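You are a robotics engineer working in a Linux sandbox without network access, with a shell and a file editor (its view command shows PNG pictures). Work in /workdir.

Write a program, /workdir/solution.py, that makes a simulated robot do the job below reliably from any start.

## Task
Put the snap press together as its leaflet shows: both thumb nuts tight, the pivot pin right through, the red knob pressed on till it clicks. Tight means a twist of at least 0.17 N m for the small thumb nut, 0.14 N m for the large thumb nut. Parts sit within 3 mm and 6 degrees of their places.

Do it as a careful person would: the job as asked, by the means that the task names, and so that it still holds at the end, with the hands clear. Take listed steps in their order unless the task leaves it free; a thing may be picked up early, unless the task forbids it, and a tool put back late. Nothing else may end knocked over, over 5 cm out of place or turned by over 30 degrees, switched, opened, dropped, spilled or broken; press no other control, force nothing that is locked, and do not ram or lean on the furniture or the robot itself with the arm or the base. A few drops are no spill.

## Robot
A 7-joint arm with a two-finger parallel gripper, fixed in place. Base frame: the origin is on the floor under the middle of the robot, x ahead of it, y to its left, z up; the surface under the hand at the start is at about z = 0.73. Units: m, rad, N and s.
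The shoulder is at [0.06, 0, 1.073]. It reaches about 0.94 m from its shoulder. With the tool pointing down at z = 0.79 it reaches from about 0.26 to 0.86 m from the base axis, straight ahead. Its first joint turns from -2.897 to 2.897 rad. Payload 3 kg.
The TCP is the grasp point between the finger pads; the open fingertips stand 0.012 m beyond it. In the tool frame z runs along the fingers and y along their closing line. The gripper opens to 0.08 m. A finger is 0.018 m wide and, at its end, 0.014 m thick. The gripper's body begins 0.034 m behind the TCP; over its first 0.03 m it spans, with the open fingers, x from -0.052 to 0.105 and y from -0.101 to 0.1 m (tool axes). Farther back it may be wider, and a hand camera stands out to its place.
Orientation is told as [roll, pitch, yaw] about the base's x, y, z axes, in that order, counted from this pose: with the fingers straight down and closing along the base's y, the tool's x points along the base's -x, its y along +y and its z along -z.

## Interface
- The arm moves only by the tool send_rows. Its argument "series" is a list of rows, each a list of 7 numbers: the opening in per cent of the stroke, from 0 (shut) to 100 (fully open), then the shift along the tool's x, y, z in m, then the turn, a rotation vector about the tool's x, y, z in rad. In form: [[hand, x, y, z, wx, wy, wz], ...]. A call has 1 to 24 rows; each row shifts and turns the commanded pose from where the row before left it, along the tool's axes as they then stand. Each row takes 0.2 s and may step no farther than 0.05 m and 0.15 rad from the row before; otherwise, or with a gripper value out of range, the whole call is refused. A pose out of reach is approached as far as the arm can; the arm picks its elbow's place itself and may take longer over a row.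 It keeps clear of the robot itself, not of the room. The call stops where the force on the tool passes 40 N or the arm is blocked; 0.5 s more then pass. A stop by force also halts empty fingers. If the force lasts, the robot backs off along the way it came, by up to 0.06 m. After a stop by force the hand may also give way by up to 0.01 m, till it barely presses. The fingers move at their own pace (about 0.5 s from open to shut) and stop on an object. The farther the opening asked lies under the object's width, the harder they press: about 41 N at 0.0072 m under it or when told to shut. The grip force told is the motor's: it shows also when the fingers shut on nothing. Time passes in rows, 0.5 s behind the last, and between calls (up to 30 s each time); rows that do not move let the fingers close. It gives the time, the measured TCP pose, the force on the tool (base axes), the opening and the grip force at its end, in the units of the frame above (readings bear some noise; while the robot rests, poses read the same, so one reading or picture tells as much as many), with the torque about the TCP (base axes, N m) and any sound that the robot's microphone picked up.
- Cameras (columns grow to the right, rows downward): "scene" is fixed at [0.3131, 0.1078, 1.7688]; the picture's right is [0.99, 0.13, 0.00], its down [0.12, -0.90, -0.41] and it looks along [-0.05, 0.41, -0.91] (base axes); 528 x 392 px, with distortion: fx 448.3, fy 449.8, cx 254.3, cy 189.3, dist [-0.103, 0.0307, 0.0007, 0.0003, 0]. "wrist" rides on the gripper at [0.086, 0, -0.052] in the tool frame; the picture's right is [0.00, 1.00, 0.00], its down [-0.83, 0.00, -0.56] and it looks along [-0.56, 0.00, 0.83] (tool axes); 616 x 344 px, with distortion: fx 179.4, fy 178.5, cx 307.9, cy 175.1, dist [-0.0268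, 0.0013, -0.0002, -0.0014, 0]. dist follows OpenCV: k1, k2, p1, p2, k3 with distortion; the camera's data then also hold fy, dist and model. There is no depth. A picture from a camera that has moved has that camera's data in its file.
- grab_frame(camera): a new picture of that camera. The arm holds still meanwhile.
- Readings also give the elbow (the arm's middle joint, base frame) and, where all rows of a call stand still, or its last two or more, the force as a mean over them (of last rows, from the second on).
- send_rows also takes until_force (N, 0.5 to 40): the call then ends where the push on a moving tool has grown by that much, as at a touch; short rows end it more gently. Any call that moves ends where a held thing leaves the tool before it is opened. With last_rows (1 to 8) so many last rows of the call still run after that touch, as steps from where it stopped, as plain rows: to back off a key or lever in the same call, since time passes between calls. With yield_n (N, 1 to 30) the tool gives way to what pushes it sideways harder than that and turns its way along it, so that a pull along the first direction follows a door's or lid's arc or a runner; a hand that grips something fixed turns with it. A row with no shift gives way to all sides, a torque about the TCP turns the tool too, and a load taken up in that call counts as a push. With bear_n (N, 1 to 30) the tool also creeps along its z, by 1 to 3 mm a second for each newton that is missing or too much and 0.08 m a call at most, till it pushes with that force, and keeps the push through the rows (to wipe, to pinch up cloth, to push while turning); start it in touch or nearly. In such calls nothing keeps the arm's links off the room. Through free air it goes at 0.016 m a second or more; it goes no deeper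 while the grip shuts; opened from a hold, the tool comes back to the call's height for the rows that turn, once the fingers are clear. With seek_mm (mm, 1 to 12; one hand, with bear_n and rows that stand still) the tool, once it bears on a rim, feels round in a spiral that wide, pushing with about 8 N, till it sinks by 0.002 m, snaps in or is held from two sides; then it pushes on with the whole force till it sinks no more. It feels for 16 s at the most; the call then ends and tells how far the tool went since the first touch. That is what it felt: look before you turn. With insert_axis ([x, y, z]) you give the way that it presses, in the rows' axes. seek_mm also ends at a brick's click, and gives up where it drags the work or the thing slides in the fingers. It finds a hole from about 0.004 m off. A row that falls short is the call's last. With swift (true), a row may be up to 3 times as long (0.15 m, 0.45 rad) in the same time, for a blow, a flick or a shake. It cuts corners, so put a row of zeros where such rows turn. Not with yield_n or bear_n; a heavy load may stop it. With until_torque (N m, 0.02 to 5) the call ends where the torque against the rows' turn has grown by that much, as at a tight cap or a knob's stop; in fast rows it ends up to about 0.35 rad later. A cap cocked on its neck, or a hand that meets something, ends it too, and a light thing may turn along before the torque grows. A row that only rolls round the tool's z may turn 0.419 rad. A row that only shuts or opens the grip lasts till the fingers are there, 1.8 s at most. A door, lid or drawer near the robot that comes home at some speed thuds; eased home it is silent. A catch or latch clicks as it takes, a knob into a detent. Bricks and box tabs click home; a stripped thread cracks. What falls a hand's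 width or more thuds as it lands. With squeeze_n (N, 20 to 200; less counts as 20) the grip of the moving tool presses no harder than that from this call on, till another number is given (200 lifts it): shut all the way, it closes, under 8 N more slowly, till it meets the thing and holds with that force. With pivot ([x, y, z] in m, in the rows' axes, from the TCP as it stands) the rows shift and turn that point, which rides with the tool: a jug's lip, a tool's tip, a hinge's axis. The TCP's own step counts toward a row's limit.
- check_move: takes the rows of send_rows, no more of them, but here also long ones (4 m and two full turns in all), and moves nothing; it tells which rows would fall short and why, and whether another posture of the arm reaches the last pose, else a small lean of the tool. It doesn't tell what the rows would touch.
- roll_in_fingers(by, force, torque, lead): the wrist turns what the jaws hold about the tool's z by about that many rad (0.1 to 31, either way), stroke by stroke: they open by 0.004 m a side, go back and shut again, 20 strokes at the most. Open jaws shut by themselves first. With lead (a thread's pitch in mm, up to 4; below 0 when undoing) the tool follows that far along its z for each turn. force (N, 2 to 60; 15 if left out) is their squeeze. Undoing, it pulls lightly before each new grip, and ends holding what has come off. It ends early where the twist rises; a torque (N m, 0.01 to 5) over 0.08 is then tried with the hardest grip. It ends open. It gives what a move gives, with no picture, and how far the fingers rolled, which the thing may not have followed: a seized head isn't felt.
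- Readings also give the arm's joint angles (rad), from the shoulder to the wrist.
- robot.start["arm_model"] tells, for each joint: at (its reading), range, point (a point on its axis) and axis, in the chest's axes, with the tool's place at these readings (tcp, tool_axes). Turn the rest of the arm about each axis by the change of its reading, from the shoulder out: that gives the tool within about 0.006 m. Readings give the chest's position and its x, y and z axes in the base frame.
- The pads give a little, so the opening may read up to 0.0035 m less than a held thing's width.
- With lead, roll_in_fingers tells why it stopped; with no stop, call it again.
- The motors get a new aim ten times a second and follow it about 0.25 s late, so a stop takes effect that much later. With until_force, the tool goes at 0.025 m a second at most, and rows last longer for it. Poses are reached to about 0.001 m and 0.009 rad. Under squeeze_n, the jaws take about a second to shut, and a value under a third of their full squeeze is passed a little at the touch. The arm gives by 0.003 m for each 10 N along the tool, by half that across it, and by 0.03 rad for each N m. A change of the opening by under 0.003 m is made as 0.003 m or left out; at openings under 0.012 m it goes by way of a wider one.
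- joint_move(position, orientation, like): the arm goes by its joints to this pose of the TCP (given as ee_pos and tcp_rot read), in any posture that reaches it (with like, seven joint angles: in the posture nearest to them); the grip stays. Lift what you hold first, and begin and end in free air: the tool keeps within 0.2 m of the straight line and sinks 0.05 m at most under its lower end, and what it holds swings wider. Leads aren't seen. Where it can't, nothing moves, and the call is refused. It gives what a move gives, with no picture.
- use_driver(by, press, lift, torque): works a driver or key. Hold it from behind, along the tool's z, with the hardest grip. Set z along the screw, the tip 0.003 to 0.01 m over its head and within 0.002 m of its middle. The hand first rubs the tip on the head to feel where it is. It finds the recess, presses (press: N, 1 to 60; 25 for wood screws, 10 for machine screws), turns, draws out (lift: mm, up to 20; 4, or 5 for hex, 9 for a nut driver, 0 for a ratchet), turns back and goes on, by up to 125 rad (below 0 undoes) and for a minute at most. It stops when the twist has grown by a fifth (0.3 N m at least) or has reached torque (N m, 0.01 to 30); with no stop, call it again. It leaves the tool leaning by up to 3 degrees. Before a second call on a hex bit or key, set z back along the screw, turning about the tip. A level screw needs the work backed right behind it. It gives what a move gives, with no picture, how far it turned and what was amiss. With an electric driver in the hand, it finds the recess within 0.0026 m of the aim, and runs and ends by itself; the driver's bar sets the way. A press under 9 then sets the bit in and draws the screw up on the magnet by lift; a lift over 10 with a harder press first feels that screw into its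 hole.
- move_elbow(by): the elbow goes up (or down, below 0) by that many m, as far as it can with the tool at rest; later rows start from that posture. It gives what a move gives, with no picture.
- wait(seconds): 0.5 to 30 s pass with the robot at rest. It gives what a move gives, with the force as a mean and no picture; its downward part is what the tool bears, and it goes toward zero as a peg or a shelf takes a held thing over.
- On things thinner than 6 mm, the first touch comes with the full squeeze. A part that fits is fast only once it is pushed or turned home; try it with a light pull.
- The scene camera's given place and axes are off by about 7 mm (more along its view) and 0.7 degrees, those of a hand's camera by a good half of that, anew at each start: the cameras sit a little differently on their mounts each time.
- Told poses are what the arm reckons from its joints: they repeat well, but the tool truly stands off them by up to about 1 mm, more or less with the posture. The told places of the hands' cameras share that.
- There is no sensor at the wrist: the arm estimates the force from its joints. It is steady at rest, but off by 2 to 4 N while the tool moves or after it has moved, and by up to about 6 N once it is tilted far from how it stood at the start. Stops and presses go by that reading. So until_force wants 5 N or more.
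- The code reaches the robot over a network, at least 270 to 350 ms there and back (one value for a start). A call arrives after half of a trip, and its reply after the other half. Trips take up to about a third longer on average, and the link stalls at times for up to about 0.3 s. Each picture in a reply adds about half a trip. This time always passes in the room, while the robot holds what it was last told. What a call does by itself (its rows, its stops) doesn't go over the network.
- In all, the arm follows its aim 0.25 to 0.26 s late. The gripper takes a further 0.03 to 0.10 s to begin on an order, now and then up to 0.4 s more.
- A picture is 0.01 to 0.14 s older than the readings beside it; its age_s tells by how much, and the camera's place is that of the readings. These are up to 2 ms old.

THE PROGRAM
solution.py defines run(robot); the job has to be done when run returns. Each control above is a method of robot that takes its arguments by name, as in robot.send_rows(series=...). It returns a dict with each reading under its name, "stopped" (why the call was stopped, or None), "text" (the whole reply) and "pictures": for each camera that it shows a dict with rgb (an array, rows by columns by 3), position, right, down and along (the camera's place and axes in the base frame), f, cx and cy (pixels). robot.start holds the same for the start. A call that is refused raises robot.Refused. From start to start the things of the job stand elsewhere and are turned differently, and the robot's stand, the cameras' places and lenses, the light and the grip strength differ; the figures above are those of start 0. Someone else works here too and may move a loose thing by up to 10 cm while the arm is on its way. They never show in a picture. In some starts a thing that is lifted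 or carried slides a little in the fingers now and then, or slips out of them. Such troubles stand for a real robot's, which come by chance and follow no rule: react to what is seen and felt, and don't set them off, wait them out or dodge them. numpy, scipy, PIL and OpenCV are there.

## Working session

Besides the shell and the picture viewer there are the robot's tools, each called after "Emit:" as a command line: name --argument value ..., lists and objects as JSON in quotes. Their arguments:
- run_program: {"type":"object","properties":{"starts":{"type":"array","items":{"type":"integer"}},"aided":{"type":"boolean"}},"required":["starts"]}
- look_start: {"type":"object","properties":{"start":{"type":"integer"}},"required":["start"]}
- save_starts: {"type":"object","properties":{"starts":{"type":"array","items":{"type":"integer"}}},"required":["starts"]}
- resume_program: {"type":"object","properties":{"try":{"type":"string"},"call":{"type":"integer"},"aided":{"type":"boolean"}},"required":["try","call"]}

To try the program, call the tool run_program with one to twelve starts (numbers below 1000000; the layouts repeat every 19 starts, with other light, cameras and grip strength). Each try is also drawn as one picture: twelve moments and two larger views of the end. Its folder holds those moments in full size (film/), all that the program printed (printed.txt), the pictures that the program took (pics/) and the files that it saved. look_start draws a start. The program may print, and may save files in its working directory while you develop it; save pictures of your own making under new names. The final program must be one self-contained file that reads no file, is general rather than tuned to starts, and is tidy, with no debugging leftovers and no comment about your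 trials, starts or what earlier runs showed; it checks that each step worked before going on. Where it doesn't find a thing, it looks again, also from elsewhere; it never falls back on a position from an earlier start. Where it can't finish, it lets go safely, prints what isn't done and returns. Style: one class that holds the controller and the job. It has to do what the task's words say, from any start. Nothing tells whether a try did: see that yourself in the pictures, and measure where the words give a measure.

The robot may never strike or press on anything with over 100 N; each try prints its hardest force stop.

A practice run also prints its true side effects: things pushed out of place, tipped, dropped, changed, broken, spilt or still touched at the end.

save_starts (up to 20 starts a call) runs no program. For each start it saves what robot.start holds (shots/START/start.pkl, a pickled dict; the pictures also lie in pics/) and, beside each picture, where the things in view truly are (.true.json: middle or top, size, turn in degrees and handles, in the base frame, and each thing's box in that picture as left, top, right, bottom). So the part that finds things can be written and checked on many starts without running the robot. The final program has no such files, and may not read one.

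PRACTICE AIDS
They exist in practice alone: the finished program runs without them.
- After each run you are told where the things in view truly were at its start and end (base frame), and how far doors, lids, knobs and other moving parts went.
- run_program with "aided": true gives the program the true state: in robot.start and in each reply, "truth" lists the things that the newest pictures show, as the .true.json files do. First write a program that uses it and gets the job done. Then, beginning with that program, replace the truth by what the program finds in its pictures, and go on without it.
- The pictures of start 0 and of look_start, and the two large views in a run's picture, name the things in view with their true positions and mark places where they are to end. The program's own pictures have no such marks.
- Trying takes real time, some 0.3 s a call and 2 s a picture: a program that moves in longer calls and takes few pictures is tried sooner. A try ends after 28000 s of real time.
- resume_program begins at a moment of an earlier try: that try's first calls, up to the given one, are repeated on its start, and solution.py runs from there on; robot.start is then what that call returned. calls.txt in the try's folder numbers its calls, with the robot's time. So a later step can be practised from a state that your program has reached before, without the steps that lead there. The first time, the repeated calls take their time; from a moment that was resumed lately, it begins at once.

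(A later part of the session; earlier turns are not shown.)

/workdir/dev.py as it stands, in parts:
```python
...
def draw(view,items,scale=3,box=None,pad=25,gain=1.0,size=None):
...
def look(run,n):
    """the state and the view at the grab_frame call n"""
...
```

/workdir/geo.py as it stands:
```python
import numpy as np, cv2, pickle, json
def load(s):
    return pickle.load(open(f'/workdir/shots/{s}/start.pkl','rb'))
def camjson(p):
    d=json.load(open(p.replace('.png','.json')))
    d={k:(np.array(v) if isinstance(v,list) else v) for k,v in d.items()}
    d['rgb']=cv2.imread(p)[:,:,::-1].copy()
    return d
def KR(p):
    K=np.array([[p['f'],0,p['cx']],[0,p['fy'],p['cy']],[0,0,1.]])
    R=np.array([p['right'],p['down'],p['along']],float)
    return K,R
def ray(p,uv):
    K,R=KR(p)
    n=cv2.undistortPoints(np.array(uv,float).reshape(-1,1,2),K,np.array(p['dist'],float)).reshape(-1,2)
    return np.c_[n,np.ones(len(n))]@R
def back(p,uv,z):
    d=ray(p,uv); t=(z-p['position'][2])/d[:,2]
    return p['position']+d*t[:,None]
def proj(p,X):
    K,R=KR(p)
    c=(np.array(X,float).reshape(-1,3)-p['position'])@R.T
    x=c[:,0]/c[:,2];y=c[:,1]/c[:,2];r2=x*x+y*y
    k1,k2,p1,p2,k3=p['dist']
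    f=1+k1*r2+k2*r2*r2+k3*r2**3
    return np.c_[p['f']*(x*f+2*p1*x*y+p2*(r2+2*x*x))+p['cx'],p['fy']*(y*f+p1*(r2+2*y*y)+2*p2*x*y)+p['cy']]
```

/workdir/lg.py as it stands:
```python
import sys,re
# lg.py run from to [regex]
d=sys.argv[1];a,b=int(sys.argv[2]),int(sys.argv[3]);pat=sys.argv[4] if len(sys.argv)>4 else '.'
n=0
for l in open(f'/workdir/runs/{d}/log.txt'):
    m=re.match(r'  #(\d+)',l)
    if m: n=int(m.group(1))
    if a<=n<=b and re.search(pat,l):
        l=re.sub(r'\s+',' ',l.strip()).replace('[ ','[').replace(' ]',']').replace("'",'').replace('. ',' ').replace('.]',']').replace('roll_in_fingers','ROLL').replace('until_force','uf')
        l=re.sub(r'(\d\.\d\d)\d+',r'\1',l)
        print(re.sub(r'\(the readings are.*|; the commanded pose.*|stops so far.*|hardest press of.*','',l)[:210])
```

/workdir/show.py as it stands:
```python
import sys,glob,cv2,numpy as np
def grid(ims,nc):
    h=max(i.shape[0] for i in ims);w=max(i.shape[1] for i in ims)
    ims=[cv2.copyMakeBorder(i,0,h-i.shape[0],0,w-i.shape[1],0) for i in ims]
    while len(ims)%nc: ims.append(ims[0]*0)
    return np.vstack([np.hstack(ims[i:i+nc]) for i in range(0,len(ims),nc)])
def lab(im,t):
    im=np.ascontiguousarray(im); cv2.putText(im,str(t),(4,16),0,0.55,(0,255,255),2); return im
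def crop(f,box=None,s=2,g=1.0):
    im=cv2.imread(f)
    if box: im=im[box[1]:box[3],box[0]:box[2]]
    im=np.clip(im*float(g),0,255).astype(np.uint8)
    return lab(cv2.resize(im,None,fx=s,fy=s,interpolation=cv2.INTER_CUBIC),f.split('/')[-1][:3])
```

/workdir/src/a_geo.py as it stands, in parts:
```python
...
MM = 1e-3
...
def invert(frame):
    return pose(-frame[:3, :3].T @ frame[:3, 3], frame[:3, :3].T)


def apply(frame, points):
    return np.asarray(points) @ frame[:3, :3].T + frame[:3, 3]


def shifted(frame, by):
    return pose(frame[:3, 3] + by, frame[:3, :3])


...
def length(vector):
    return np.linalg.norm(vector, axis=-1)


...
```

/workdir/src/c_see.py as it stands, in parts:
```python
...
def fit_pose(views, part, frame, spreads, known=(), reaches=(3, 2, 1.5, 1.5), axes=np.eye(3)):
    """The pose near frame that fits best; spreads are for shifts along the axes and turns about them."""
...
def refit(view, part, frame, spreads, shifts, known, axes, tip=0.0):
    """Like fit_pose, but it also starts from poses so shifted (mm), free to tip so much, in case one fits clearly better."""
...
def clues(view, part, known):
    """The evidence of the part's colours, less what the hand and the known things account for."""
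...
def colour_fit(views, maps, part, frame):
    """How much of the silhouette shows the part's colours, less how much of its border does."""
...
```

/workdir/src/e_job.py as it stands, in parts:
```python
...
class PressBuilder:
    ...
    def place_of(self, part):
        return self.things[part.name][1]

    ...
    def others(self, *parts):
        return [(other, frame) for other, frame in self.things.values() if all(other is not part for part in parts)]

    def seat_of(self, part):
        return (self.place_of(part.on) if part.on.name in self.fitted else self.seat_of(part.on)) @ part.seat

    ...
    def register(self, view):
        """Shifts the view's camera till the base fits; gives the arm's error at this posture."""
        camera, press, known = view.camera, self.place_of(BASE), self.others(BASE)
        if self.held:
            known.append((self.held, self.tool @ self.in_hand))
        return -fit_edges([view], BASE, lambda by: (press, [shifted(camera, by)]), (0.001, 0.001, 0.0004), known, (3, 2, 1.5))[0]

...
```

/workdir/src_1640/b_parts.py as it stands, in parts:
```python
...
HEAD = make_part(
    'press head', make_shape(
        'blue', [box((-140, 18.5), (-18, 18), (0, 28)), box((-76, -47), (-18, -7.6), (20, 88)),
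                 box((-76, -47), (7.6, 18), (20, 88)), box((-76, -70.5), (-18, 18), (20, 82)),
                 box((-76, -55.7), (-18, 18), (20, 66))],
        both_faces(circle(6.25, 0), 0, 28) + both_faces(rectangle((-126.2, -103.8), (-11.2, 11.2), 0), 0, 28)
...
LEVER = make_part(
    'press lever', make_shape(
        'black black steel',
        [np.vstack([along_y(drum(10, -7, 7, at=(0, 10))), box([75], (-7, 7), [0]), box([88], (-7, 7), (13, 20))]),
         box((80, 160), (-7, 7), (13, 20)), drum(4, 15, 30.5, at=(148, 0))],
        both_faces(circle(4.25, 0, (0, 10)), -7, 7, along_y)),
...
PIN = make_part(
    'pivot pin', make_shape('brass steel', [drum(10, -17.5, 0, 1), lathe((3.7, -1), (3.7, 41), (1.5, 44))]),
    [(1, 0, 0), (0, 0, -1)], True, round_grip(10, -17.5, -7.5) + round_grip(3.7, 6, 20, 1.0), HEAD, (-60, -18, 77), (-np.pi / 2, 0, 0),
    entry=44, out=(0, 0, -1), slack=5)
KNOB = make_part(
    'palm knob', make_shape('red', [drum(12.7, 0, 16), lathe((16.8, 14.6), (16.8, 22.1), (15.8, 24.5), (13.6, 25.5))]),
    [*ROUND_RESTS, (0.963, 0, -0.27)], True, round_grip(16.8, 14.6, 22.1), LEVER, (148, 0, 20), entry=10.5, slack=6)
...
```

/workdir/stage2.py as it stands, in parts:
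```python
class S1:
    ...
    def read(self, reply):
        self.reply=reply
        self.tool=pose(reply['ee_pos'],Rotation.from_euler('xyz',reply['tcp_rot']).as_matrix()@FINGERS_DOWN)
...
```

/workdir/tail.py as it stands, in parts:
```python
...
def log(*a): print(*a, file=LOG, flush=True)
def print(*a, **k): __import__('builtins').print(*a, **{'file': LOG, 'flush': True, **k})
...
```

Emit:
run_program --starts '[58,59,60,61,62,63,64,67,68,69,70,71]'

```text
start 58: the program ran to its end; ended at 1769 s after 823 calls; force stops 0; side effects: none; picture: runs/026_start58/film.png
truly, at the start (base frame, m): die holder middle [0.717, 0.227, 0.74], turned 112.0 degrees; lower die middle [0.495, 0.02, 0.741], turned -108.0 degrees; hem guide middle [0.547, 0.121, 0.743], turned -173.0 degrees; press head middle [0.599, 0.418, 0.774], turned 24.0 degrees; return spring middle [0.77, -0.131, 0.743], turned 149.0 degrees; press ram middle [0.586, -0.271, 0.772], turned 3.0 degrees; press lever middle [0.589, -0.14, 0.745], turned -76.0 degrees; pivot pin middle [0.685, -0.293, 0.76], turned -106.0 degrees; small thumb nut middle [0.548, 0.196, 0.739], turned -113.0 degrees; large thumb nut middle [0.555, 0.013, 0.739], turned 112.0 degrees; palm knob middle [0.442, -0.212, 0.743], turned -117.0 degrees; cone holder middle [0.535, -0.46, 0.75], turned -90.0 degrees; tool stand middle [0.691, -0.268, 0.753], turned -106.0 degrees
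truly, at the end (base frame, m): die holder middle [0.675, -0.015, 0.753], turned 86.0 degrees; lower die middle [0.675, -0.014, 0.764], turned -152.0 degrees; hem guide middle [0.725, -0.015, 0.757], turned -90.0 degrees; press head middle [0.676, 0.046, 0.854], turned -89.0 degrees; return spring middle [0.677, -0.013, 0.851], turned -136.0 degrees; press ram middle [0.677, -0.014, 0.834], turned 62.0 degrees; press lever middle [0.681, -0.107, 0.753], turned -102.0 degrees; pivot pin middle [0.67, 0.045, 0.886], turned -89.0 degrees; small thumb nut middle [0.731, -0.015, 0.765], turned -153.0 degrees; large thumb nut middle [0.675, 0.1, 0.847], turned -133.0 degrees; palm knob middle [0.791, -0.176, 0.743], turned -57.0 degrees; tool stand middle [0.691, -0.268, 0.753], turned -106.0 degrees; snap press leaflet middle [0.918, 0.01, 0.863], turned -90.0 degrees

start 59: the program ran to its end; ended at 1071 s after 505 calls; force stops 0; side effects: none; picture: runs/026_start59/film.png
truly, at the start (base frame, m): die holder middle [0.568, -0.047, 0.74], turned 59.0 degrees; lower die middle [0.369, -0.131, 0.741], turned 48.0 degrees; hem guide middle [0.569, 0.317, 0.743], turned 129.0 degrees; press head middle [0.638, 0.185, 0.774], turned -107.0 degrees; return spring middle [0.484, 0.009, 0.743], turned -43.0 degrees; press ram middle [0.573, -0.186, 0.772], turned -105.0 degrees; press lever middle [0.552, -0.384, 0.745], turned -33.0 degrees; pivot pin middle [0.702, -0.266, 0.76], turned -87.0 degrees; small thumb nut middle [0.503, 0.076, 0.739], turned 50.0 degrees; large thumb nut middle [0.516, -0.179, 0.739], turned -72.0 degrees; palm knob middle [0.597, -0.112, 0.743], turned 42.0 degrees
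truly, at the end (base frame, m): die holder middle [0.675, -0.065, 0.754], turned -16.0 degrees; lower die middle [0.675, -0.065, 0.764], turned 18.0 degrees; hem guide middle [0.727, -0.065, 0.757], turned -89.0 degrees; press head middle [0.675, -0.005, 0.855], turned -90.0 degrees; return spring middle [0.676, -0.066, 0.85], turned -117.0 degrees; press ram middle [0.675, -0.066, 0.833], turned -62.0 degrees; press lever middle [0.674, -0.082, 0.889], turned -90.0 degrees; pivot pin middle [0.669, -0.007, 0.887], turned -90.0 degrees; small thumb nut middle [0.731, -0.065, 0.765], turned 16.0 degrees; large thumb nut middle [0.675, 0.05, 0.847], turned 154.0 degrees; palm knob middle [0.674, -0.156, 0.904], turned 86.0 degrees; tool stand middle [0.701, -0.24, 0.753], turned -87.0 degrees; snap press leaflet middle [0.924, 0.033, 0.863], turned -92.0 degrees; cone seat middle [0.68, -0.462, 0.735], turned -90.0 degrees; cone seat middle [0.77, -0.462, 0.735], turned -90.0 degrees

start 60: the program ran to its end; ended at 905 s after 419 calls; force stops 0; side effects: none; picture: runs/026_start60/film.png
truly, at the start (base frame, m): die holder middle [0.349, 0.675, 0.74], turned 163.0 degrees; lower die middle [0.646, 0.496, 0.741], turned -35.0 degrees; hem guide middle [0.256, 0.648, 0.743], turned -79.0 degrees; press head middle [0.371, 0.811, 0.774], turned 119.0 degrees; return spring middle [0.46, 0.714, 0.743], turned 149.0 degrees; press ram middle [0.399, 0.502, 0.772], turned -33.0 degrees; press lever middle [0.467, 0.322, 0.745], turned -168.0 degrees; pivot pin middle [0.725, 0.363, 0.76], turned -10.0 degrees; small thumb nut middle [0.353, 0.416, 0.739], turned -83.0 degrees; large thumb nut middle [0.442, 0.457, 0.739], turned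 149.0 degrees; palm knob middle [0.618, 0.31, 0.743], turned 45.0 degrees
truly, at the end (base frame, m): hem guide middle [0.594, 0.573, 0.757], turned -44.0 degrees; press head middle [0.516, 0.58, 0.855], turned -45.0 degrees; press ram middle [0.559, 0.537, 0.833], turned -32.0 degrees; press lever middle [0.57, 0.525, 0.889], turned -45.0 degrees; pivot pin middle [0.514, 0.574, 0.887], turned -45.0 degrees; small thumb nut middle [0.598, 0.577, 0.765], turned 90.0 degrees; large thumb nut middle [0.477, 0.619, 0.847], turned 0.0 degrees; palm knob middle [0.622, 0.473, 0.904], turned 176.0 degrees; tool stand middle [0.699, 0.367, 0.753], turned -10.0 degrees; snap press leaflet middle [0.76, 0.677, 0.863], turned -42.0 degrees; cone seat middle [0.843, 0.26, 0.735], turned -45.0 degrees; cone seat middle [0.907, 0.324, 0.735], turned -45.0 degrees

start 61: the program ran to its end; ended at 1119 s after 512 calls; force stops 0; side effects: none; picture: runs/026_start61/film.png
truly, at the start (base frame, m): die holder middle [0.351, 0.406, 0.74], turned -109.0 degrees; lower die middle [0.751, 0.522, 0.741], turned -121.0 degrees; hem guide middle [0.246, 0.571, 0.743], turned 23.0 degrees; press head middle [0.424, 0.647, 0.774], turned -153.0 degrees; return spring middle [0.732, 0.441, 0.743], turned 143.0 degrees; press ram middle [0.59, 0.479, 0.786], turned -175.0 degrees; press lever middle [0.683, 0.334, 0.745], turned -131.0 degrees; pivot pin middle [0.786, 0.262, 0.76], turned -28.0 degrees; small thumb nut middle [0.359, 0.525, 0.739], turned 50.0 degrees; large thumb nut middle [0.526, 0.415, 0.739], turned 100.0 degrees; palm knob middle [0.646, 0.37, 0.743], turned 81.0 degrees
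truly, at the end (base frame, m): die holder middle [0.629, 0.467, 0.754], turned -169.0 degrees; hem guide middle [0.665, 0.502, 0.757], turned -44.0 degrees; press head middle [0.587, 0.51, 0.854], turned -45.0 degrees; press ram middle [0.629, 0.467, 0.833], turned 170.0 degrees; press lever middle [0.64, 0.454, 0.89], turned -46.0 degrees; small thumb nut middle [0.669, 0.506, 0.765], turned -108.0 degrees; palm knob middle [0.692, 0.402, 0.905], turned -24.0 degrees; tool stand middle [0.763, 0.274, 0.753], turned -28.0 degrees; snap press leaflet middle [0.763, 0.684, 0.863], turned -45.0 degrees; cone seat middle [0.914, 0.19, 0.735], turned -45.0 degrees; cone seat middle [0.977, 0.253, 0.735], turned -45.0 degrees

start 62: the program ran to its end; ended at 886 s after 410 calls; force stops 0; side effects: none; picture: runs/026_start62/film.png
truly, at the start (base frame, m): die holder middle [0.784, 0.054, 0.74], turned -56.0 degrees; lower die middle [0.476, 0.343, 0.741], turned 80.0 degrees; hem guide middle [0.667, 0.257, 0.743], turned 159.0 degrees; press head middle [0.395, 0.154, 0.774], turned -113.0 degrees; return spring middle [0.574, 0.149, 0.743], turned 105.0 degrees; press ram middle [0.71, -0.247, 0.772], turned 73.0 degrees; press lever middle [0.602, -0.205, 0.745], turned 70.0 degrees; pivot pin middle [0.725, -0.168, 0.76], turned -121.0 degrees; small thumb nut middle [0.523, 0.15, 0.739], turned 37.0 degrees; large thumb nut middle [0.494, -0.024, 0.739], turned 11.0 degrees; palm knob middle [0.475, -0.096, 0.743], turned -28.0 degrees; cone holder middle [0.535, -0.41, 0.75], turned -90.0 degrees; tool stand middle [0.738, -0.146, 0.753], turned -121.0 degrees; cone seat middle [0.68, -0.362, 0.735], turned -90.0 degrees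; cone holder middle [0.535, -0.478, 0.75], turned -90.0 degrees; cone seat middle [0.635, -0.44, 0.735], turned -90.0 degrees
truly, at the end (base frame, m): die holder middle [0.675, 0.035, 0.754], turned 19.0 degrees; lower die middle [0.676, 0.035, 0.764], turned 110.0 degrees; hem guide middle [0.727, 0.035, 0.757], turned -90.0 degrees; press head middle [0.675, 0.095, 0.854], turned -90.0 degrees; return spring middle [0.675, 0.034, 0.85], turned 180.0 degrees; press ram middle [0.675, 0.035, 0.833], turned 103.0 degrees; press lever middle [0.675, 0.019, 0.89], turned -90.0 degrees; pivot pin middle [0.669, 0.093, 0.886], turned -90.0 degrees; small thumb nut middle [0.731, 0.035, 0.765], turned 2.0 degrees; large thumb nut middle [0.675, 0.15, 0.847], turned 87.0 degrees; palm knob middle [0.674, -0.055, 0.906], turned 46.0 degrees; tool stand middle [0.738, -0.146, 0.753], turned -121.0 degrees; snap press leaflet middle [0.927, 0.068, 0.863], turned -89.0 degrees; cone seat middle [0.68, -0.362, 0.735], turned -90.0 degrees; cone seat middle [0.77, -0.362, 0.735], turned -90.0 degrees

start 63: the program ran to its end; ended at 1008 s after 443 calls; force stops 0; side effects: none; picture: runs/026_start63/film.png
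truly, at the start (base frame, m): die holder middle [0.284, 0.41, 0.74], turned 37.0 degrees; lower die middle [0.528, 0.348, 0.741], turned -112.0 degrees; hem guide middle [0.321, 0.502, 0.743], turned 106.0 degrees; press head middle [0.268, 0.79, 0.774], turned 62.0 degrees; return spring middle [0.423, 0.463, 0.743], turned 65.0 degrees; press ram middle [0.569, 0.601, 0.772], turned 38.0 degrees; press lever middle [0.543, 0.236, 0.745], turned -154.0 degrees; pivot pin middle [0.702, 0.354, 0.76], turned -30.0 degrees; small thumb nut middle [0.462, 0.413, 0.739], turned 168.0 degrees; large thumb nut middle [0.41, 0.387, 0.739], turned 126.0 degrees; palm knob middle [0.655, 0.475, 0.743], turned 93.0 degrees; cone holder middle [0.739, 0.088, 0.75], turned -45.0 degrees; cone holder middle [0.787, 0.04, 0.75], turned -45.0 degrees
truly, at the end (base frame, m): die holder middle [0.524, 0.502, 0.754], turned -83.0 degrees; hem guide middle [0.559, 0.538, 0.757], turned -45.0 degrees; press head middle [0.481, 0.545, 0.855], turned -45.0 degrees; press ram middle [0.524, 0.502, 0.833], turned -21.0 degrees; press lever middle [0.536, 0.49, 0.889], turned -45.0 degrees; small thumb nut middle [0.563, 0.542, 0.765], turned -66.0 degrees; palm knob middle [0.588, 0.438, 0.904], turned -146.0 degrees; tool stand middle [0.679, 0.367, 0.753], turned -30.0 degrees; snap press leaflet middle [0.727, 0.644, 0.863], turned -46.0 degrees; cone seat middle [0.808, 0.225, 0.735], turned -45.0 degrees; cone seat middle [0.871, 0.288, 0.735], turned -45.0 degrees

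start 64: the program ran to its end; ended at 908 s after 420 calls; force stops 0; side effects: none; picture: runs/026_start64/film.png
truly, at the start (base frame, m): die holder middle [0.325, 0.653, 0.74], turned -109.0 degrees; lower die middle [0.561, 0.623, 0.741], turned -140.0 degrees; hem guide middle [0.144, 0.632, 0.743], turned 61.0 degrees; press head middle [0.235, 0.81, 0.774], turned -140.0 degrees; return spring middle [0.233, 0.483, 0.743], turned -93.0 degrees; press ram middle [0.557, 0.332, 0.772], turned -160.0 degrees; press lever middle [0.349, 0.413, 0.745], turned 139.0 degrees; pivot pin middle [0.599, 0.405, 0.76], turned -28.0 degrees; small thumb nut middle [0.365, 0.533, 0.739], turned -87.0 degrees; large thumb nut middle [0.436, 0.423, 0.739], turned -160.0 degrees; palm knob middle [0.479, 0.307, 0.743], turned 40.0 degrees
truly, at the end (base frame, m): hem guide middle [0.524, 0.574, 0.757], turned -44.0 degrees; press head middle [0.446, 0.58, 0.855], turned -45.0 degrees; press ram middle [0.488, 0.538, 0.833], turned -144.0 degrees; press lever middle [0.5, 0.526, 0.889], turned -45.0 degrees; pivot pin middle [0.443, 0.574, 0.886], turned -44.0 degrees; small thumb nut middle [0.528, 0.577, 0.765], turned -121.0 degrees; large thumb nut middle [0.407, 0.619, 0.847], turned -39.0 degrees; palm knob middle [0.552, 0.474, 0.905], turned 129.0 degrees; tool stand middle [0.576, 0.417, 0.753], turned -28.0 degrees; snap press leaflet middle [0.635, 0.735, 0.863], turned -45.0 degrees; cone seat middle [0.772, 0.26, 0.735], turned -45.0 degrees; cone seat middle [0.836, 0.324, 0.735], turned -45.0 degrees

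start 67: the program ran to its end; ended at 957 s after 443 calls; force stops 0; side effects: none; picture: runs/026_start67/film.png
truly, at the start (base frame, m): die holder middle [0.331, 0.63, 0.74], turned -85.0 degrees; lower die middle [0.467, 0.373, 0.741], turned 61.0 degrees; hem guide middle [0.22, 0.667, 0.743], turned 137.0 degrees; press head middle [0.33, 0.733, 0.774], turned -39.0 degrees; return spring middle [0.459, 0.706, 0.743], turned 9.0 degrees; press ram middle [0.756, 0.308, 0.772], turned 167.0 degrees; press lever middle [0.53, 0.261, 0.745], turned -131.0 degrees; pivot pin middle [0.762, 0.406, 0.76], turned -26.0 degrees; small thumb nut middle [0.43, 0.404, 0.739], turned 148.0 degrees; large thumb nut middle [0.361, 0.308, 0.739], turned -27.0 degrees; palm knob middle [0.604, 0.431, 0.743], turned 90.0 degrees; tool stand middle [0.739, 0.417, 0.753], turned -26.0 degrees
truly, at the end (base frame, m): die holder middle [0.523, 0.502, 0.754], turned -70.0 degrees; lower die middle [0.524, 0.503, 0.764], turned 62.0 degrees; hem guide middle [0.56, 0.538, 0.757], turned -45.0 degrees; press head middle [0.481, 0.545, 0.855], turned -45.0 degrees; return spring middle [0.524, 0.502, 0.85], turned -7.0 degrees; press ram middle [0.524, 0.502, 0.833], turned -164.0 degrees; press lever middle [0.535, 0.49, 0.889], turned -45.0 degrees; pivot pin middle [0.479, 0.539, 0.887], turned -45.0 degrees; small thumb nut middle [0.563, 0.542, 0.765], turned 129.0 degrees; large thumb nut middle [0.442, 0.583, 0.847], turned 48.0 degrees; palm knob middle [0.587, 0.437, 0.904], turned 105.0 degrees; tool stand middle [0.739, 0.417, 0.753], turned -26.0 degrees; snap press leaflet middle [0.716, 0.669, 0.863], turned -46.0 degrees; cone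 seat middle [0.808, 0.225, 0.735], turned -45.0 degrees

start 68: the program ran to its end; ended at 967 s after 442 calls; force stops 0; side effects: none; picture: runs/026_start68/film.png
truly, at the start (base frame, m): die holder middle [0.176, 0.515, 0.74], turned 80.0 degrees; lower die middle [0.41, 0.508, 0.741], turned 61.0 degrees; hem guide middle [0.161, 0.654, 0.743], turned -103.0 degrees; press head middle [0.402, 0.667, 0.774], turned -103.0 degrees; return spring middle [0.533, 0.331, 0.743], turned 150.0 degrees; press ram middle [0.751, 0.421, 0.772], turned 82.0 degrees; press lever middle [0.682, 0.208, 0.745], turned 136.0 degrees; pivot pin middle [0.672, 0.327, 0.76], turned -33.0 degrees; small thumb nut middle [0.398, 0.456, 0.739], turned 62.0 degrees; large thumb nut middle [0.472, 0.394, 0.739], turned -169.0 degrees; palm knob middle [0.415, 0.269, 0.743], turned 7.0 degrees
truly, at the end (base frame, m): die holder middle [0.559, 0.467, 0.754], turned 56.0 degrees; hem guide middle [0.595, 0.503, 0.757], turned -45.0 degrees; press head middle [0.516, 0.509, 0.855], turned -45.0 degrees; return spring middle [0.559, 0.467, 0.85], turned -102.0 degrees; press ram middle [0.559, 0.467, 0.833], turned 127.0 degrees; press lever middle [0.571, 0.455, 0.889], turned -45.0 degrees; pivot pin middle [0.514, 0.504, 0.886], turned -45.0 degrees; small thumb nut middle [0.598, 0.506, 0.765], turned 23.0 degrees; large thumb nut middle [0.477, 0.548, 0.847], turned -138.0 degrees; palm knob middle [0.623, 0.403, 0.905], turned 53.0 degrees; tool stand middle [0.65, 0.342, 0.753], turned -33.0 degrees; snap press leaflet middle [0.667, 0.69, 0.863], turned -42.0 degrees; cone seat middle [0.843, 0.189, 0.735], turned -45.0 degrees; cone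 seat middle [0.907, 0.253, 0.735], turned -45.0 degrees

start 69: the program ran to its end; ended at 912 s after 408 calls; force stops 0; side effects: none; picture: runs/026_start69/film.png
truly, at the start (base frame, m): die holder middle [0.525, 0.03, 0.74], turned 118.0 degrees; lower die middle [0.51, 0.224, 0.741], turned -57.0 degrees; hem guide middle [0.497, 0.113, 0.743], turned -83.0 degrees; press head middle [0.692, 0.258, 0.774], turned -69.0 degrees; return spring middle [0.582, 0.047, 0.743], turned -129.0 degrees; press ram middle [0.579, -0.197, 0.772], turned 53.0 degrees; press lever middle [0.503, -0.278, 0.745], turned 176.0 degrees; pivot pin middle [0.676, -0.291, 0.76], turned -107.0 degrees; small thumb nut middle [0.58, 0.166, 0.739], turned 65.0 degrees; large thumb nut middle [0.492, -0.131, 0.739], turned 29.0 degrees; palm knob middle [0.652, -0.154, 0.743], turned -1.0 degrees
truly, at the end (base frame, m): die holder middle [0.675, -0.065, 0.754], turned 57.0 degrees; hem guide middle [0.725, -0.065, 0.757], turned -89.0 degrees; press head middle [0.675, -0.005, 0.855], turned -90.0 degrees; return spring middle [0.675, -0.066, 0.85], turned -54.0 degrees; press ram middle [0.675, -0.065, 0.833], turned 68.0 degrees; press lever middle [0.675, -0.082, 0.889], turned -90.0 degrees; pivot pin middle [0.67, -0.007, 0.887], turned -91.0 degrees; small thumb nut middle [0.731, -0.065, 0.765], turned 17.0 degrees; large thumb nut middle [0.675, 0.05, 0.847], turned 105.0 degrees; palm knob middle [0.675, -0.156, 0.904], turned 0.0 degrees; tool stand middle [0.684, -0.266, 0.753], turned -107.0 degrees; snap press leaflet middle [0.919, -0.035, 0.863], turned -94.0 degrees; cone seat middle [0.68, -0.462, 0.735], turned -90.0 degrees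; cone seat middle [0.77, -0.462, 0.735], turned -90.0 degrees

start 70: the program ran to its end; ended at 891 s after 417 calls; force stops 0; side effects: none; picture: runs/026_start70/film.png
truly, at the start (base frame, m): die holder middle [0.598, 0.577, 0.74], turned 157.0 degrees; lower die middle [0.335, 0.489, 0.741], turned 154.0 degrees; hem guide middle [0.307, 0.358, 0.743], turned 30.0 degrees; press head middle [0.438, 0.59, 0.774], turned 19.0 degrees; return spring middle [0.487, 0.213, 0.743], turned 55.0 degrees; press ram middle [0.863, 0.278, 0.772], turned -89.0 degrees; press lever middle [0.671, 0.266, 0.745], turned -57.0 degrees; pivot pin middle [0.802, 0.246, 0.76], turned -39.0 degrees; small thumb nut middle [0.415, 0.361, 0.739], turned -129.0 degrees; large thumb nut middle [0.487, 0.365, 0.739], turned -41.0 degrees; palm knob middle [0.591, 0.213, 0.743], turned 3.0 degrees
truly, at the end (base frame, m): die holder middle [0.594, 0.432, 0.754], turned -68.0 degrees; lower die middle [0.595, 0.432, 0.764], turned 12.0 degrees; hem guide middle [0.63, 0.467, 0.757], turned -44.0 degrees; press head middle [0.552, 0.474, 0.855], turned -45.0 degrees; return spring middle [0.595, 0.431, 0.85], turned 11.0 degrees; press ram middle [0.594, 0.431, 0.833], turned -13.0 degrees; press lever middle [0.606, 0.419, 0.889], turned -45.0 degrees; pivot pin middle [0.548, 0.469, 0.886], turned -45.0 degrees; small thumb nut middle [0.634, 0.471, 0.765], turned -147.0 degrees; large thumb nut middle [0.513, 0.513, 0.847], turned -10.0 degrees; palm knob middle [0.658, 0.367, 0.904], turned 63.0 degrees; tool stand middle [0.782, 0.262, 0.753], turned -39.0 degrees; snap press leaflet middle [0.742, 0.628, 0.863], turned -45.0 degrees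; cone seat middle [0.878, 0.154, 0.735], turned -45.0 degrees; cone seat middle [0.942, 0.218, 0.735], turned -45.0 degrees

start 71: the program ran to its end; ended at 946 s after 426 calls; force stops 0; side effects: none; picture: runs/026_start71/film.png
truly, at the start (base frame, m): die holder middle [0.292, 0.754, 0.74], turned -48.0 degrees; lower die middle [0.456, 0.575, 0.741], turned 30.0 degrees; hem guide middle [0.339, 0.538, 0.743], turned -135.0 degrees; press head middle [0.432, 0.679, 0.774], turned -159.0 degrees; return spring middle [0.596, 0.654, 0.743], turned -152.0 degrees; press ram middle [0.76, 0.258, 0.772], turned 9.0 degrees; press lever middle [0.593, 0.313, 0.745], turned 92.0 degrees; pivot pin middle [0.733, 0.35, 0.76], turned -40.0 degrees; small thumb nut middle [0.501, 0.38, 0.739], turned -57.0 degrees; large thumb nut middle [0.448, 0.496, 0.739], turned 45.0 degrees; palm knob middle [0.672, 0.243, 0.743], turned -35.0 degrees
truly, at the end (base frame, m): die holder middle [0.63, 0.467, 0.754], turned 12.0 degrees; hem guide middle [0.665, 0.502, 0.757], turned -45.0 degrees; press head middle [0.587, 0.509, 0.854], turned -45.0 degrees; return spring middle [0.63, 0.466, 0.85], turned 13.0 degrees; press ram middle [0.63, 0.467, 0.833], turned 40.0 degrees; press lever middle [0.641, 0.455, 0.889], turned -45.0 degrees; pivot pin middle [0.584, 0.504, 0.886], turned -45.0 degrees; small thumb nut middle [0.669, 0.506, 0.765], turned 146.0 degrees; palm knob middle [0.693, 0.403, 0.905], turned 25.0 degrees; tool stand middle [0.713, 0.367, 0.753], turned -40.0 degrees; snap press leaflet middle [0.787, 0.645, 0.863], turned -46.0 degrees; cone seat middle [0.914, 0.19, 0.735], turned -45.0 degrees; cone seat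 middle [0.977, 0.253, 0.735], turned -45.0 degrees
```

```bash
cd /workdir; for d in runs/026_*; do echo "-- ${d#runs/026_} $(grep -E '^Setback|^Not done|^The press' $d/log.txt | cut -c1-110 | uniq -c | sed 's/Setback: the//; s/  */ /g' | tr '\n' ';')"; done; n=$(grep -m1 '^== fit press lever' runs/026_start58/log.txt | awk '{print $NF}'); python3 lg.py 026_start58 $((n+9)) $((n+75)) | grep -v 'register\|colour' | cut -c1-150 | head -80
```

```text
-- start58  1 die holder slipped out of the fingers; 1 large thumb nut slipped out of the fingers; 1 press lever stands out of its seat; 5 palm knob does not go home; 1 palm knob slipped out of the fingers; 1 palm knob does not go home; 1 Not done: fit the palm knob.;
-- start59  1 press lever slipped out of the fingers; 1 press lever is not where it was; 1 The press is put together.;
-- start60  1 palm knob is not where it was; 1 The press is put together.;
-- start61  1 The press is put together.;
-- start62  1 The press is put together.;
-- start63  2 press head slipped out of the fingers; 1 The press is put together.;
-- start64  1 The press is put together.;
-- start67  1 The press is put together.;
-- start68  1 die holder slipped out of the fingers; 1 return spring is not where it was; 1 The press is put together.;
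-- start69  1 The press is put together.;
-- start70  1 lower die is not where it was; 1 The press is put together.;
-- start71  1 The press is put together.;
#432 t963 3 p=[109.91 -90.47 17.43] F=[1.1 -1.8 0.1] Tz=-0.01 w=13.9/23
#433 t965 3 p=[109.96 -90.16 47.03] F=[-0.7 -0.9 -2.7] Tz=-0.03 w=13.9/23
#434 t968 13 p=[47.21 0.69 165.52] F=[-0.6 -1.7 -0.9] Tz=0.00 w=13.9/23
refit press lever s=0.81 d=[-0.11 0.23 0.09] r=[0 0.2 -0] -> [-11.47 -0.05 149.44][-0 1.6 0.3] 0.3s
fit press head s=0.78 d(tool)=[-0.06 -0.16 -0.05] r=[-0.1 0 -0.6] -> [-0.06 0.88 80.06][0 -0 0.8]
#437 t972 2 p=[27.31 0.9 165.95] F=[0.7 -3.4 -1.3] Tz=-0.05 w=13.9/22
refit press lever s=0.80 d=[0.01 -0 0.04] r=[0 0.1 0] -> [-31.28 -0.04 149.68][-0 1.7 0.7] 0.3s
fit press head s=0.79 d(tool)=[0.02 -0.19 0.02] r=[-0 -0 -0.3] -> [0.01 0.63 79.96][0 -0 0.5]
#440 t975 1 p=[24.11 1.2 166.26] F=[0.9 -1.3 -0.6] Tz=-0.07 w=13.9/23
#441 t980 19 {uf: 8} p=[-1.39 0.91 167.7] F=[3.4 -2.4 -1] Tz=0.02 w=13.9/23 stopped in row 17: TOUCH
advance -> 0.5
#442 t981 1 p=[-1.39 0.91 167.5] F=[3.7 -2 -0.9] Tz=0.00 w=13.9/23
#443 t983 5 {uf: 5} p=[-0.59 0.81 164.2] F=[-0.9 -1.6 0] Tz=-0.11 w=13.9/23 stopped in row 5: TOUCH
advance -> 0.5
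#444 t984 3 p=[-0.59 0.91 164.3] F=[-1 -1.5 3.4] Tz=-0.14 w=23.8/0
#445 t986 3 p=[-1.03 1.12 199.4] F=[-1.2 -0.4 0.3] Tz=0.04 w=23.8/0
refit press lever s=0.89 MOVED from 0.81 d=[9.72 0.53 0.38] r=[-0.1 1 0.3] -> [-50.49 0.07 148.33][-0.1 2.7 0.5] 0.1s
seat press lever
inspect -> 9.5
!! fit press lever the press lever stands out of its seat
!! work the press lever stands out of its seat
Setback: the press lever stands out of its seat
== recover state 447
#448 t989 3 p=[-1.03 1.32 199.4] F=[-1.2 -0.3 0.3] Tz=0.03 w=23.8/0
#449 t991 4 p=[-1.04 0.83 249.7] F=[0.5 -1.6 1.2] Tz=-0.01 w=23.8/0
== find press lever state 449
#450 t997 24 p=[-60.63 -0.26 199.71] F=[0.5 -1.7 1.3] Tz=0.22 w=79.9/0
#453 t1004 19 p=[-60.13 -0.16 199.91] F=[-0.3 -2.3 1.2] Tz=0.03 w=79.9/0
#456 t1010 19 p=[-60.47 -0.06 177.91] F=[0.7 -1.2 1.8] Tz=0.11 w=79.9/0
search press lever 1.70 [-129.07 -42.85 14.18][-0 0.1 -0.1] 3.7s
rummage press lever 2.32 [-57.82 0.08 146.15][-0.2 1.7 0.5] 9.4s
== fit press lever state 458
== fit pivot pin state 458
plan pivot pin: cost 2.18 w20 hold [-3 0 -12.5] goal [-59.95 -18.12 156.98][-69.4 69.2 69.4] lean 0 heading -360 (0.1s)
#459 t1031 24 p=[243.69 -13.61 99.18] F=[1 -1 1.3] Tz=-0.08 w=29.6/0
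#460 t1033 4 p=[271.34 -14.93 72.23] F=[0.4 -1 1.5] Tz=0.09 w=29.6/0
fit pivot pin s=0.78 d(tool)=[0.05 0.12 -0.09] r=[-0 0.3 0.3] -> [274.33 -2.49 29.15][-57.8 76.3 57.6]
track pivot pin
#463 t1036 2 p=[271.32 -14.93 57.73] F=[2.3 -0.5 2.5] Tz=-0.04 w=29.6/0
#464 t1038 7 {uf: 7} p=[270.77 -14.64 31.83] F=[1.8 -2.1 1.9] Tz=0.04 w=29.6/0
advance -> -0.4
fit pivot pin s=0.84 d(tool)=[0.86 0.09 -0.27] r=[0 -0.2 -0] -> [274.02 -3.3 29.37][-57.7 76.1 57.7]
track pivot pin
#467 t1042 3 p=[270.77 -14.74 31.73] F=[1.8 -2 2.2] Tz=0.04 w=18.7/23
#468 t1044 3 p=[271.02 -15.23 62.33] F=[1 -1.6 2] Tz=0.09 w=18.7/22
#469 t1049 22 p=[-59.94 -98.86 159.83] F=[1.8 -2.3 0.8] Tz=0.03 w=18.7/23
refit pivot pin s=0.73 d=[-0.01 0.16 -0.42] r=[0 -0 0] -> [-59.97 -86.96 157.58][-69.3 69.3 69] 0.2s
fit press head s=0.54 d(tool)=[1.42 -0.31 0.06] r=[-0 0 -0] -> [0.29 -1.3 79.91][-0 0 0.2]
#472 t1052 2 p=[-59.44 -80.56 158.72] F=[-0.7 -2.3 -1.1] Tz=0.09 w=18.7/23
refit pivot pin s=0.72 d=[0.03 0.01 -0.03] r=[0 -0 0] -> [-59.79 -68.89 156.73][-69.6 69 69.4] 0.1s
fit press head s=0.46 d(tool)=[0.11 0.02 -0.18] r=[-0 0 1.7] -> [-0.08 -1.89 80.13][-0 0 -1.5]
#475 t1055 1 p=[-60.34 -76.56 158.72] F=[1 -1.5 2.2] Tz=0.12 w=18.7/23
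#476 t1061 24 {uf: 8} p=[-60.91 -29.66 159.11] F=[2 -7.4 2.4] Tz=0.16 w=18.7/23
#477 t1062 6 {uf: 8} p=[-60.61 -29.26 159.31] F=[2 -6 3.7] Tz=0.06 w=18.7/23 stopped in row 3: TOUCH
advance -> -0.1
#478 t1064 3 p=[-60.61 -29.46 159.11] F=[-0.2 -2 2.4] Tz=-0.11 w=28.6/0
#479 t1066 3 p=[-61.75 -28.76 194.71] F=[-0.2 -0.8 -0.1] Tz=0.06 w=28.6/0
refit pivot pin s=0.92 MOVED from 0.65 d=[-0.81 0.37 -2.83] r=[-0 0 -0] -> [-60.31 -20.95 157.8][-69.4 69.3 69.5] 0.2s
seat pivot pin
inspect -> 2.8
== push_through pivot pin state 481
#482 t1070 8 p=[-60.53 -60.16 160.32] F=[0.7 -1 -0.6] Tz=0.09 w=0.0/18
#483 t1075 20 {uf: 10} p=[-60.12 -43.76 161.11] F=[0.2 -2.1 0.1] Tz=-0.13 w=0.0/19 stopped in row 20: TOUCH
advance -> -0.9
#484 t1076 1 p=[-60.42 -50.76 160.22] F=[1.3 -0.4 1.7] Tz=-0.04 w=0.0/18
#485 t1078 3 p=[-60.16 -51.16 195.92] F=[-0.2 -1.8 0.7] Tz=-0.03 w=0.0/19
== fit palm knob state 485
plan palm knob: cost 0.41 w34 hold [0.56 -0.32 21.99] goal [90.71 1.36 161.74][2.4 0.5 165.5] lean 9 heading 46 (0.1s)
#486 t1083 22 p=[197.93 -231 60.7] F=[1.3 -2.5 -0] Tz=0.07 w=43.2/0
fit palm knob s=0.86 d(tool)=[0.34 0.48 0.18] r=[-0 0 -0] -> [196.41 -232.62 -0.92][0.1 0.1 90]
track palm knob
#489 t1086 1 p=[196.5 -231.4 46.31] F=[-1 0.9 3.6] Tz=0.12 w=43.2/0
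#490 t1088 7 {uf: 7} p=[196.86 -231.01 21.1] F=[-0.4 0.3 1.3] Tz=-0.06 w=43.2/0
advance -> 0.0
fit palm knob s=0.83 d(tool)=[-0.33 -0.09 0.02] r=[-0 0 -0] -> [196.64 -232.39 -1][0.1 0.1 90]
track palm knob
#493 t1092 3 p=[196.76 -231.01 21.2] F=[-0.4 0.6 1.6] Tz=-0.05 w=32.6/23
#494 t1093 3 p=[196.61 -231.8 51.11] F=[0 0.4 0.2] Tz=-0.02 w=32.6/23
#495 t1098 20 p=[90.81 2.08 219.24] F=[1.9 -3.5 1.7] Tz=-0.16 w=32.3/23
refit palm knob s=0.86 d=[-0.01 0.08 -0.5] r=[0 -0 0] -> [91 1.1 197.42][2.5 0.4 165.7] 0.1s
```

```bash
cd /workdir && cat > t36.py <<'E'
exec(open('dev.py').read())
ims=[]
run='026_start58'
ns=sorted(int(f[-8:-4]) for f in glob.glob(f'runs/{run}/look_*.pkl'));print([n for n in ns if 436<n<505])
for n in (447,452,455,458,471,481):
    me,v=look(run,n);F=me.place_of(HEAD)@LEVER.seat
    ims+=[draw(v,[(LEVER,F)],size=430,gain=1.3,pad=18)]
cv2.imwrite('v/a.png',grid(ims,3))
E
python3 t36.py;  python3 lg.py 026_start58 495 580 'lever|advance|SEEK|seek|!!|heard|==' | cut -c1-150 | head -30
```

```text
[439, 447, 452, 455, 458, 462, 466, 471, 474, 481, 488, 492, 497, 500]
fit press lever s=0.40 d(tool)=[-0.34 -0.44 1.61] r=[-0.5 -1.2 0.5] -> [-57.84 1.39 145.98][0.3 2.8 -0.2]
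fit press lever s=0.37 d(tool)=[-0.58 -0.93 -1.36] r=[-0.3 -0.1 -0.9] -> [-57.75 0.17 147.95][-0.4 2.1 1.3]
advance -> -12.0
fit press lever s=0.33 d(tool)=[-0.09 -0.28 1.3] r=[-0.4 -0.8 0.6] -> [-57.74 1.15 145.89][0.2 2.5 -0.2]
fit press lever s=0.35 d(tool)=[-0.5 -0.55 -1.9] r=[-0.1 0.2 -0.6] -> [-57.93 0.24 147.99][-0.5 1.7 1]
advance -> -11.5
fit press lever s=0.35 d(tool)=[-0.13 0.11 1.47] r=[-0.6 -0.7 0.8] -> [-58.03 1.07 145.7][-0 2.5 -0.4]
fit press lever s=0.34 d(tool)=[-0.18 -0.11 -1.03] r=[-0.6 -0.2 -0.2] -> [-58.08 0.2 147.95][-0.5 2.3 0.6]
advance -> -11.3
!! fit palm knob the palm knob does not go home
!! work the palm knob does not go home
== recover state 519
advance -> 0.7
advance -> 0.3
== find palm knob state 526
== fit palm knob state 535
advance -> -0.2
fit press lever s=0.39 d(tool)=[0.45 -0.79 -1.08] r=[-0.8 1.3 0.4] -> [-57.81 1.61 145.34][0.3 0.2 -0]
fit press lever s=0.35 d(tool)=[0.02 0.05 -0.82] r=[1.6 -0.8 -0.9] -> [-58.16 -1.49 149.01][0.2 3.3 1.6]
advance -> -11.4
fit press lever s=0.41 d(tool)=[0.76 -0.66 0.65] r=[0.6 0.8 -0.1] -> [-57.7 1.25 145.42][0.8 1.5 0.6]
fit press lever s=0.39 d(tool)=[-0.57 0.67 0.49] r=[-0.2 0.4 0.2] -> [-57.61 -0.4 145.1][-0 1.4 0.3]
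advance -> -11.2
fit press lever s=0.43 d(tool)=[0.03 -0.14 0.06] r=[-0.5 0.5 0.4] -> [-57.74 0.84 145.23][-0.2 1 -0]
fit press lever s=0.34 d(tool)=[-0.34 0.5 -1.57] r=[0.9 -0.8 0] -> [-58.11 -0.79 149.29][-0.1 2.9 0.6]
advance -> -11.4
!! fit palm knob the palm knob does not go home
!! work the palm knob does not go home
== recover state 571
advance -> 0.3
```

View /workdir/v/a.png

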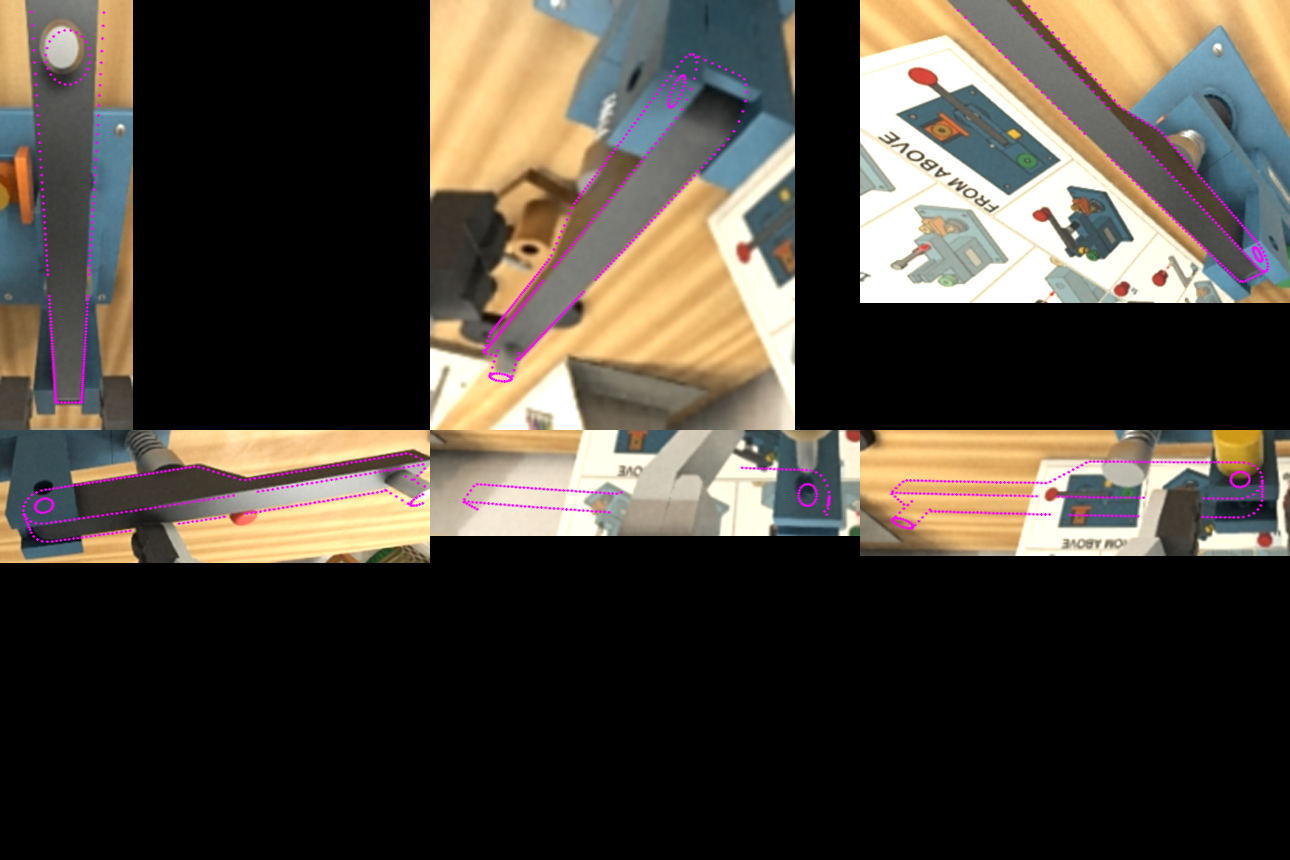

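```bash
cd /workdir && cat > t37.py <<'E'
exec(open('dev.py').read())
import re
for d in sorted(glob.glob('runs/02[456]_*')):
    run=d[5:];L=open(d+'/log.txt').read()
    m=re.findall(r'== fit pivot pin state (\d+)',L)
    if not m: continue
    k=int(m[-1]);out=[]
    for n in sorted(int(f[-8:-4]) for f in glob.glob(d+'/look_*.pkl')):
        if k<n<k+40:
            me,v=look(run,n)
            if me.held is PIN and length(me.tool[:3,3]-me.seat_of(PIN)[:3,3])<0.1:
                me.register(v);known=me.others(LEVER)+[(PIN,me.tool@me.in_hand)]
                F=me.place_of(LEVER);F2,s=fit_pose([v],LEVER,F,LEVER.play,known,(4,3,2,1.5,1.5),F[:3,:3])
                out.append(f'{s:.2f}/{colour_fit([v],[clues(v,LEVER,known)],LEVER,F2):.2f}')
    print(run[4:],out[:3],end=' | ')
print()
for d in sorted(glob.glob('runs/02[456]_*')):
    run=d[5:];L=open(d+'/log.txt').read()
    m=re.findall(r'== fit palm knob state (\d+)',L)
    if not m: continue
    k=int(m[0]);out=[]
    for n in sorted(int(f[-8:-4]) for f in glob.glob(d+'/look_*.pkl')):
        if k<n<k+24:
            me,v=look(run,n)
            if me.held is KNOB and length(me.tool[:3,3]-me.seat_of(KNOB)[:3,3])<0.1:
                me.register(v);known=me.others(LEVER)+[(KNOB,me.tool@me.in_hand)]
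                F=me.place_of(LEVER);F2,s=fit_pose([v],LEVER,F,LEVER.play,known,(4,3,2,1.5,1.5),F[:3,:3])
                out.append(f'{s:.2f}/{colour_fit([v],[clues(v,LEVER,known)],LEVER,F2):.2f}')
    print(run[4:],out[:2],end=' | ')
E
python3 t37.py | tr -d "'"
```

```text
start29 [0.95/0.46, 0.95/0.89] | start30 [0.69/0.00, 0.84/0.00] | start31 [0.51/0.00, 0.81/0.00] | start32 [0.75/0.00, 0.94/-0.00] | start34 [0.68/0.00, 0.56/0.00] | start35 [0.75/0.00, 0.89/0.00] | start36 [0.82/0.96, 0.88/0.97] | start38 [0.86/0.00, 0.88/-0.04] | start40 [0.96/0.73, 0.96/0.93] | start42 [0.97/0.96, 0.96/0.95] | start46 [0.94/-0.00, 0.97/0.86] | start47 [0.86/0.00, 0.93/-0.05] | start54 [0.73/0.00, 0.92/-0.01] | start55 [0.86/0.96, 0.89/0.96] | start56 [0.95/0.57, 0.91/0.89] | start57 [0.96/0.80, 0.95/0.93] | start58 [0.28/-0.19, 0.30/0.49] | start59 [0.92/0.09, 0.87/0.81] | start60 [0.71/0.00, 0.79/0.00] | start61 [0.82/0.00, 0.87/-0.02] | start62 [0.89/0.00, 0.94/0.82] | start63 [0.74/0.00, 0.89/-0.01] | start64 [0.88/0.00, 0.90/0.37] | start67 [0.90/0.94, 0.85/0.94] | start68 [0.71/0.00, 0.91/0.00] | start69 [0.74/0.00, 0.90/0.21] | start70 [0.92/-0.00, 0.96/0.81] | start71 [0.89/0.96, 0.90/0.96] | 
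start29 [0.71/0.94, 0.77/0.92] | start30 [0.57/0.92, 0.79/0.83] | start31 [] | start32 [0.70/0.80, 0.76/0.75] | start34 [0.75/0.80, 0.75/0.78] | start35 [0.83/0.81, 0.79/0.83] | start36 [] | start38 [0.75/0.84, 0.66/0.22] | start40 [0.73/0.94, 0.78/0.93] | start42 [0.85/0.85, 0.89/0.94] | start46 [0.72/0.92, 0.68/0.92] | start47 [0.67/0.85, 0.71/0.78] | start54 [0.77/0.79, 0.81/0.81] | start55 [0.69/0.93, 0.75/0.82] | start56 [0.74/0.93, 0.82/0.92] | start57 [0.77/0.83, 0.74/0.77] | start58 [0.40/0.29, 0.37/-0.69] | start59 [0.64/0.93, 0.64/0.90] | start60 [] | start61 [0.75/0.83, 0.91/0.23] | start62 [0.55/0.96, 0.48/0.90] | start63 [0.86/0.96, 0.90/0.95] | start64 [0.85/0.78, 0.82/0.83] | start67 [0.68/0.95, 0.59/0.91] | start68 [0.72/0.91, 0.84/0.86] | start69 [0.68/0.93, 0.73/0.93] | start70 [0.79/0.93, 0.78/0.91] | start71 [0.63/0.94, 0.81/0.93] | 
```

```bash
cd /workdir && cat > t38.py <<'E'
exec(open('dev.py').read())
import re
ims=[]
for d in sorted(glob.glob('runs/02[1-6]_*')):
    run=d[5:];L=open(d+'/log.txt').read()
    for k in map(int,re.findall(r'== recover +state (\d+)',L)):
        for n in range(k+1,k+9):
            f=f'{d}/look_{n:04d}.pkl'
            if not os.path.exists(f): continue
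            st=pickle.load(open(f,'rb'))[0]
            if st['fitted'][-1]!='press lever': continue
            p=apply(invert(st['things']['base']),st['tool'][:3,3])
            if length(p-[.015,0,.21])>0.02: continue
            me,v=look(run,n);me.register(v);seat=me.seat_of(LEVER);known=me.others(LEVER);out=[]
            for off in (0,3,6,10):
                s2=shifted(seat,-seat[:3,0]*off*MM)
                F,s=refit(v,LEVER,s2,LEVER.play,np.outer((0,2.5,5,7.5,10),LEVER.out),known,seat[:3,:3])
                out.append(f'{off}:{(invert(s2)@F)[0,3]*1000:.1f}({s:.2f})')
            print(run,n,*out,f'colour {colour_fit([v],[clues(v,LEVER,known)],LEVER,F):.2f}')
            ims.append(draw(v,[(LEVER,seat),*known],size=640,gain=1.3,pad=12))
cv2.imwrite('v/a.png',grid(ims[:4],2))
E
python3 t38.py
```

```text
021_start6 1022 0:1.0(0.90) 3:4.1(0.91) 6:7.1(0.91) 10:11.1(0.91) colour 0.88
021_start6 1024 0:0.9(0.90) 3:4.1(0.90) 6:7.1(0.90) 10:11.1(0.90) colour 0.88
021_start6 1038 0:0.9(0.90) 3:4.1(0.90) 6:7.0(0.90) 10:11.0(0.90) colour 0.92
021_start6 1040 0:0.8(0.91) 3:4.0(0.91) 6:7.0(0.91) 10:11.0(0.91) colour 0.92
021_start6 1054 0:0.9(0.92) 3:4.1(0.92) 6:7.0(0.92) 10:11.0(0.91) colour 0.89
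021_start6 1056 0:0.9(0.93) 3:4.1(0.92) 6:7.1(0.92) 10:11.1(0.92) colour 0.89
021_start6 1070 0:1.0(0.93) 3:4.2(0.93) 6:7.2(0.93) 10:11.2(0.93) colour 0.90
021_start6 1072 0:1.0(0.92) 3:4.2(0.92) 6:7.2(0.93) 10:11.2(0.92) colour 0.90
024_start35 500 0:1.0(0.93) 3:-0.3(0.87) 6:7.2(0.93) 10:11.2(0.93) colour 0.90
024_start35 502 0:1.0(0.93) 3:4.3(0.92) 6:7.3(0.92) 10:11.2(0.92) colour 0.91
```

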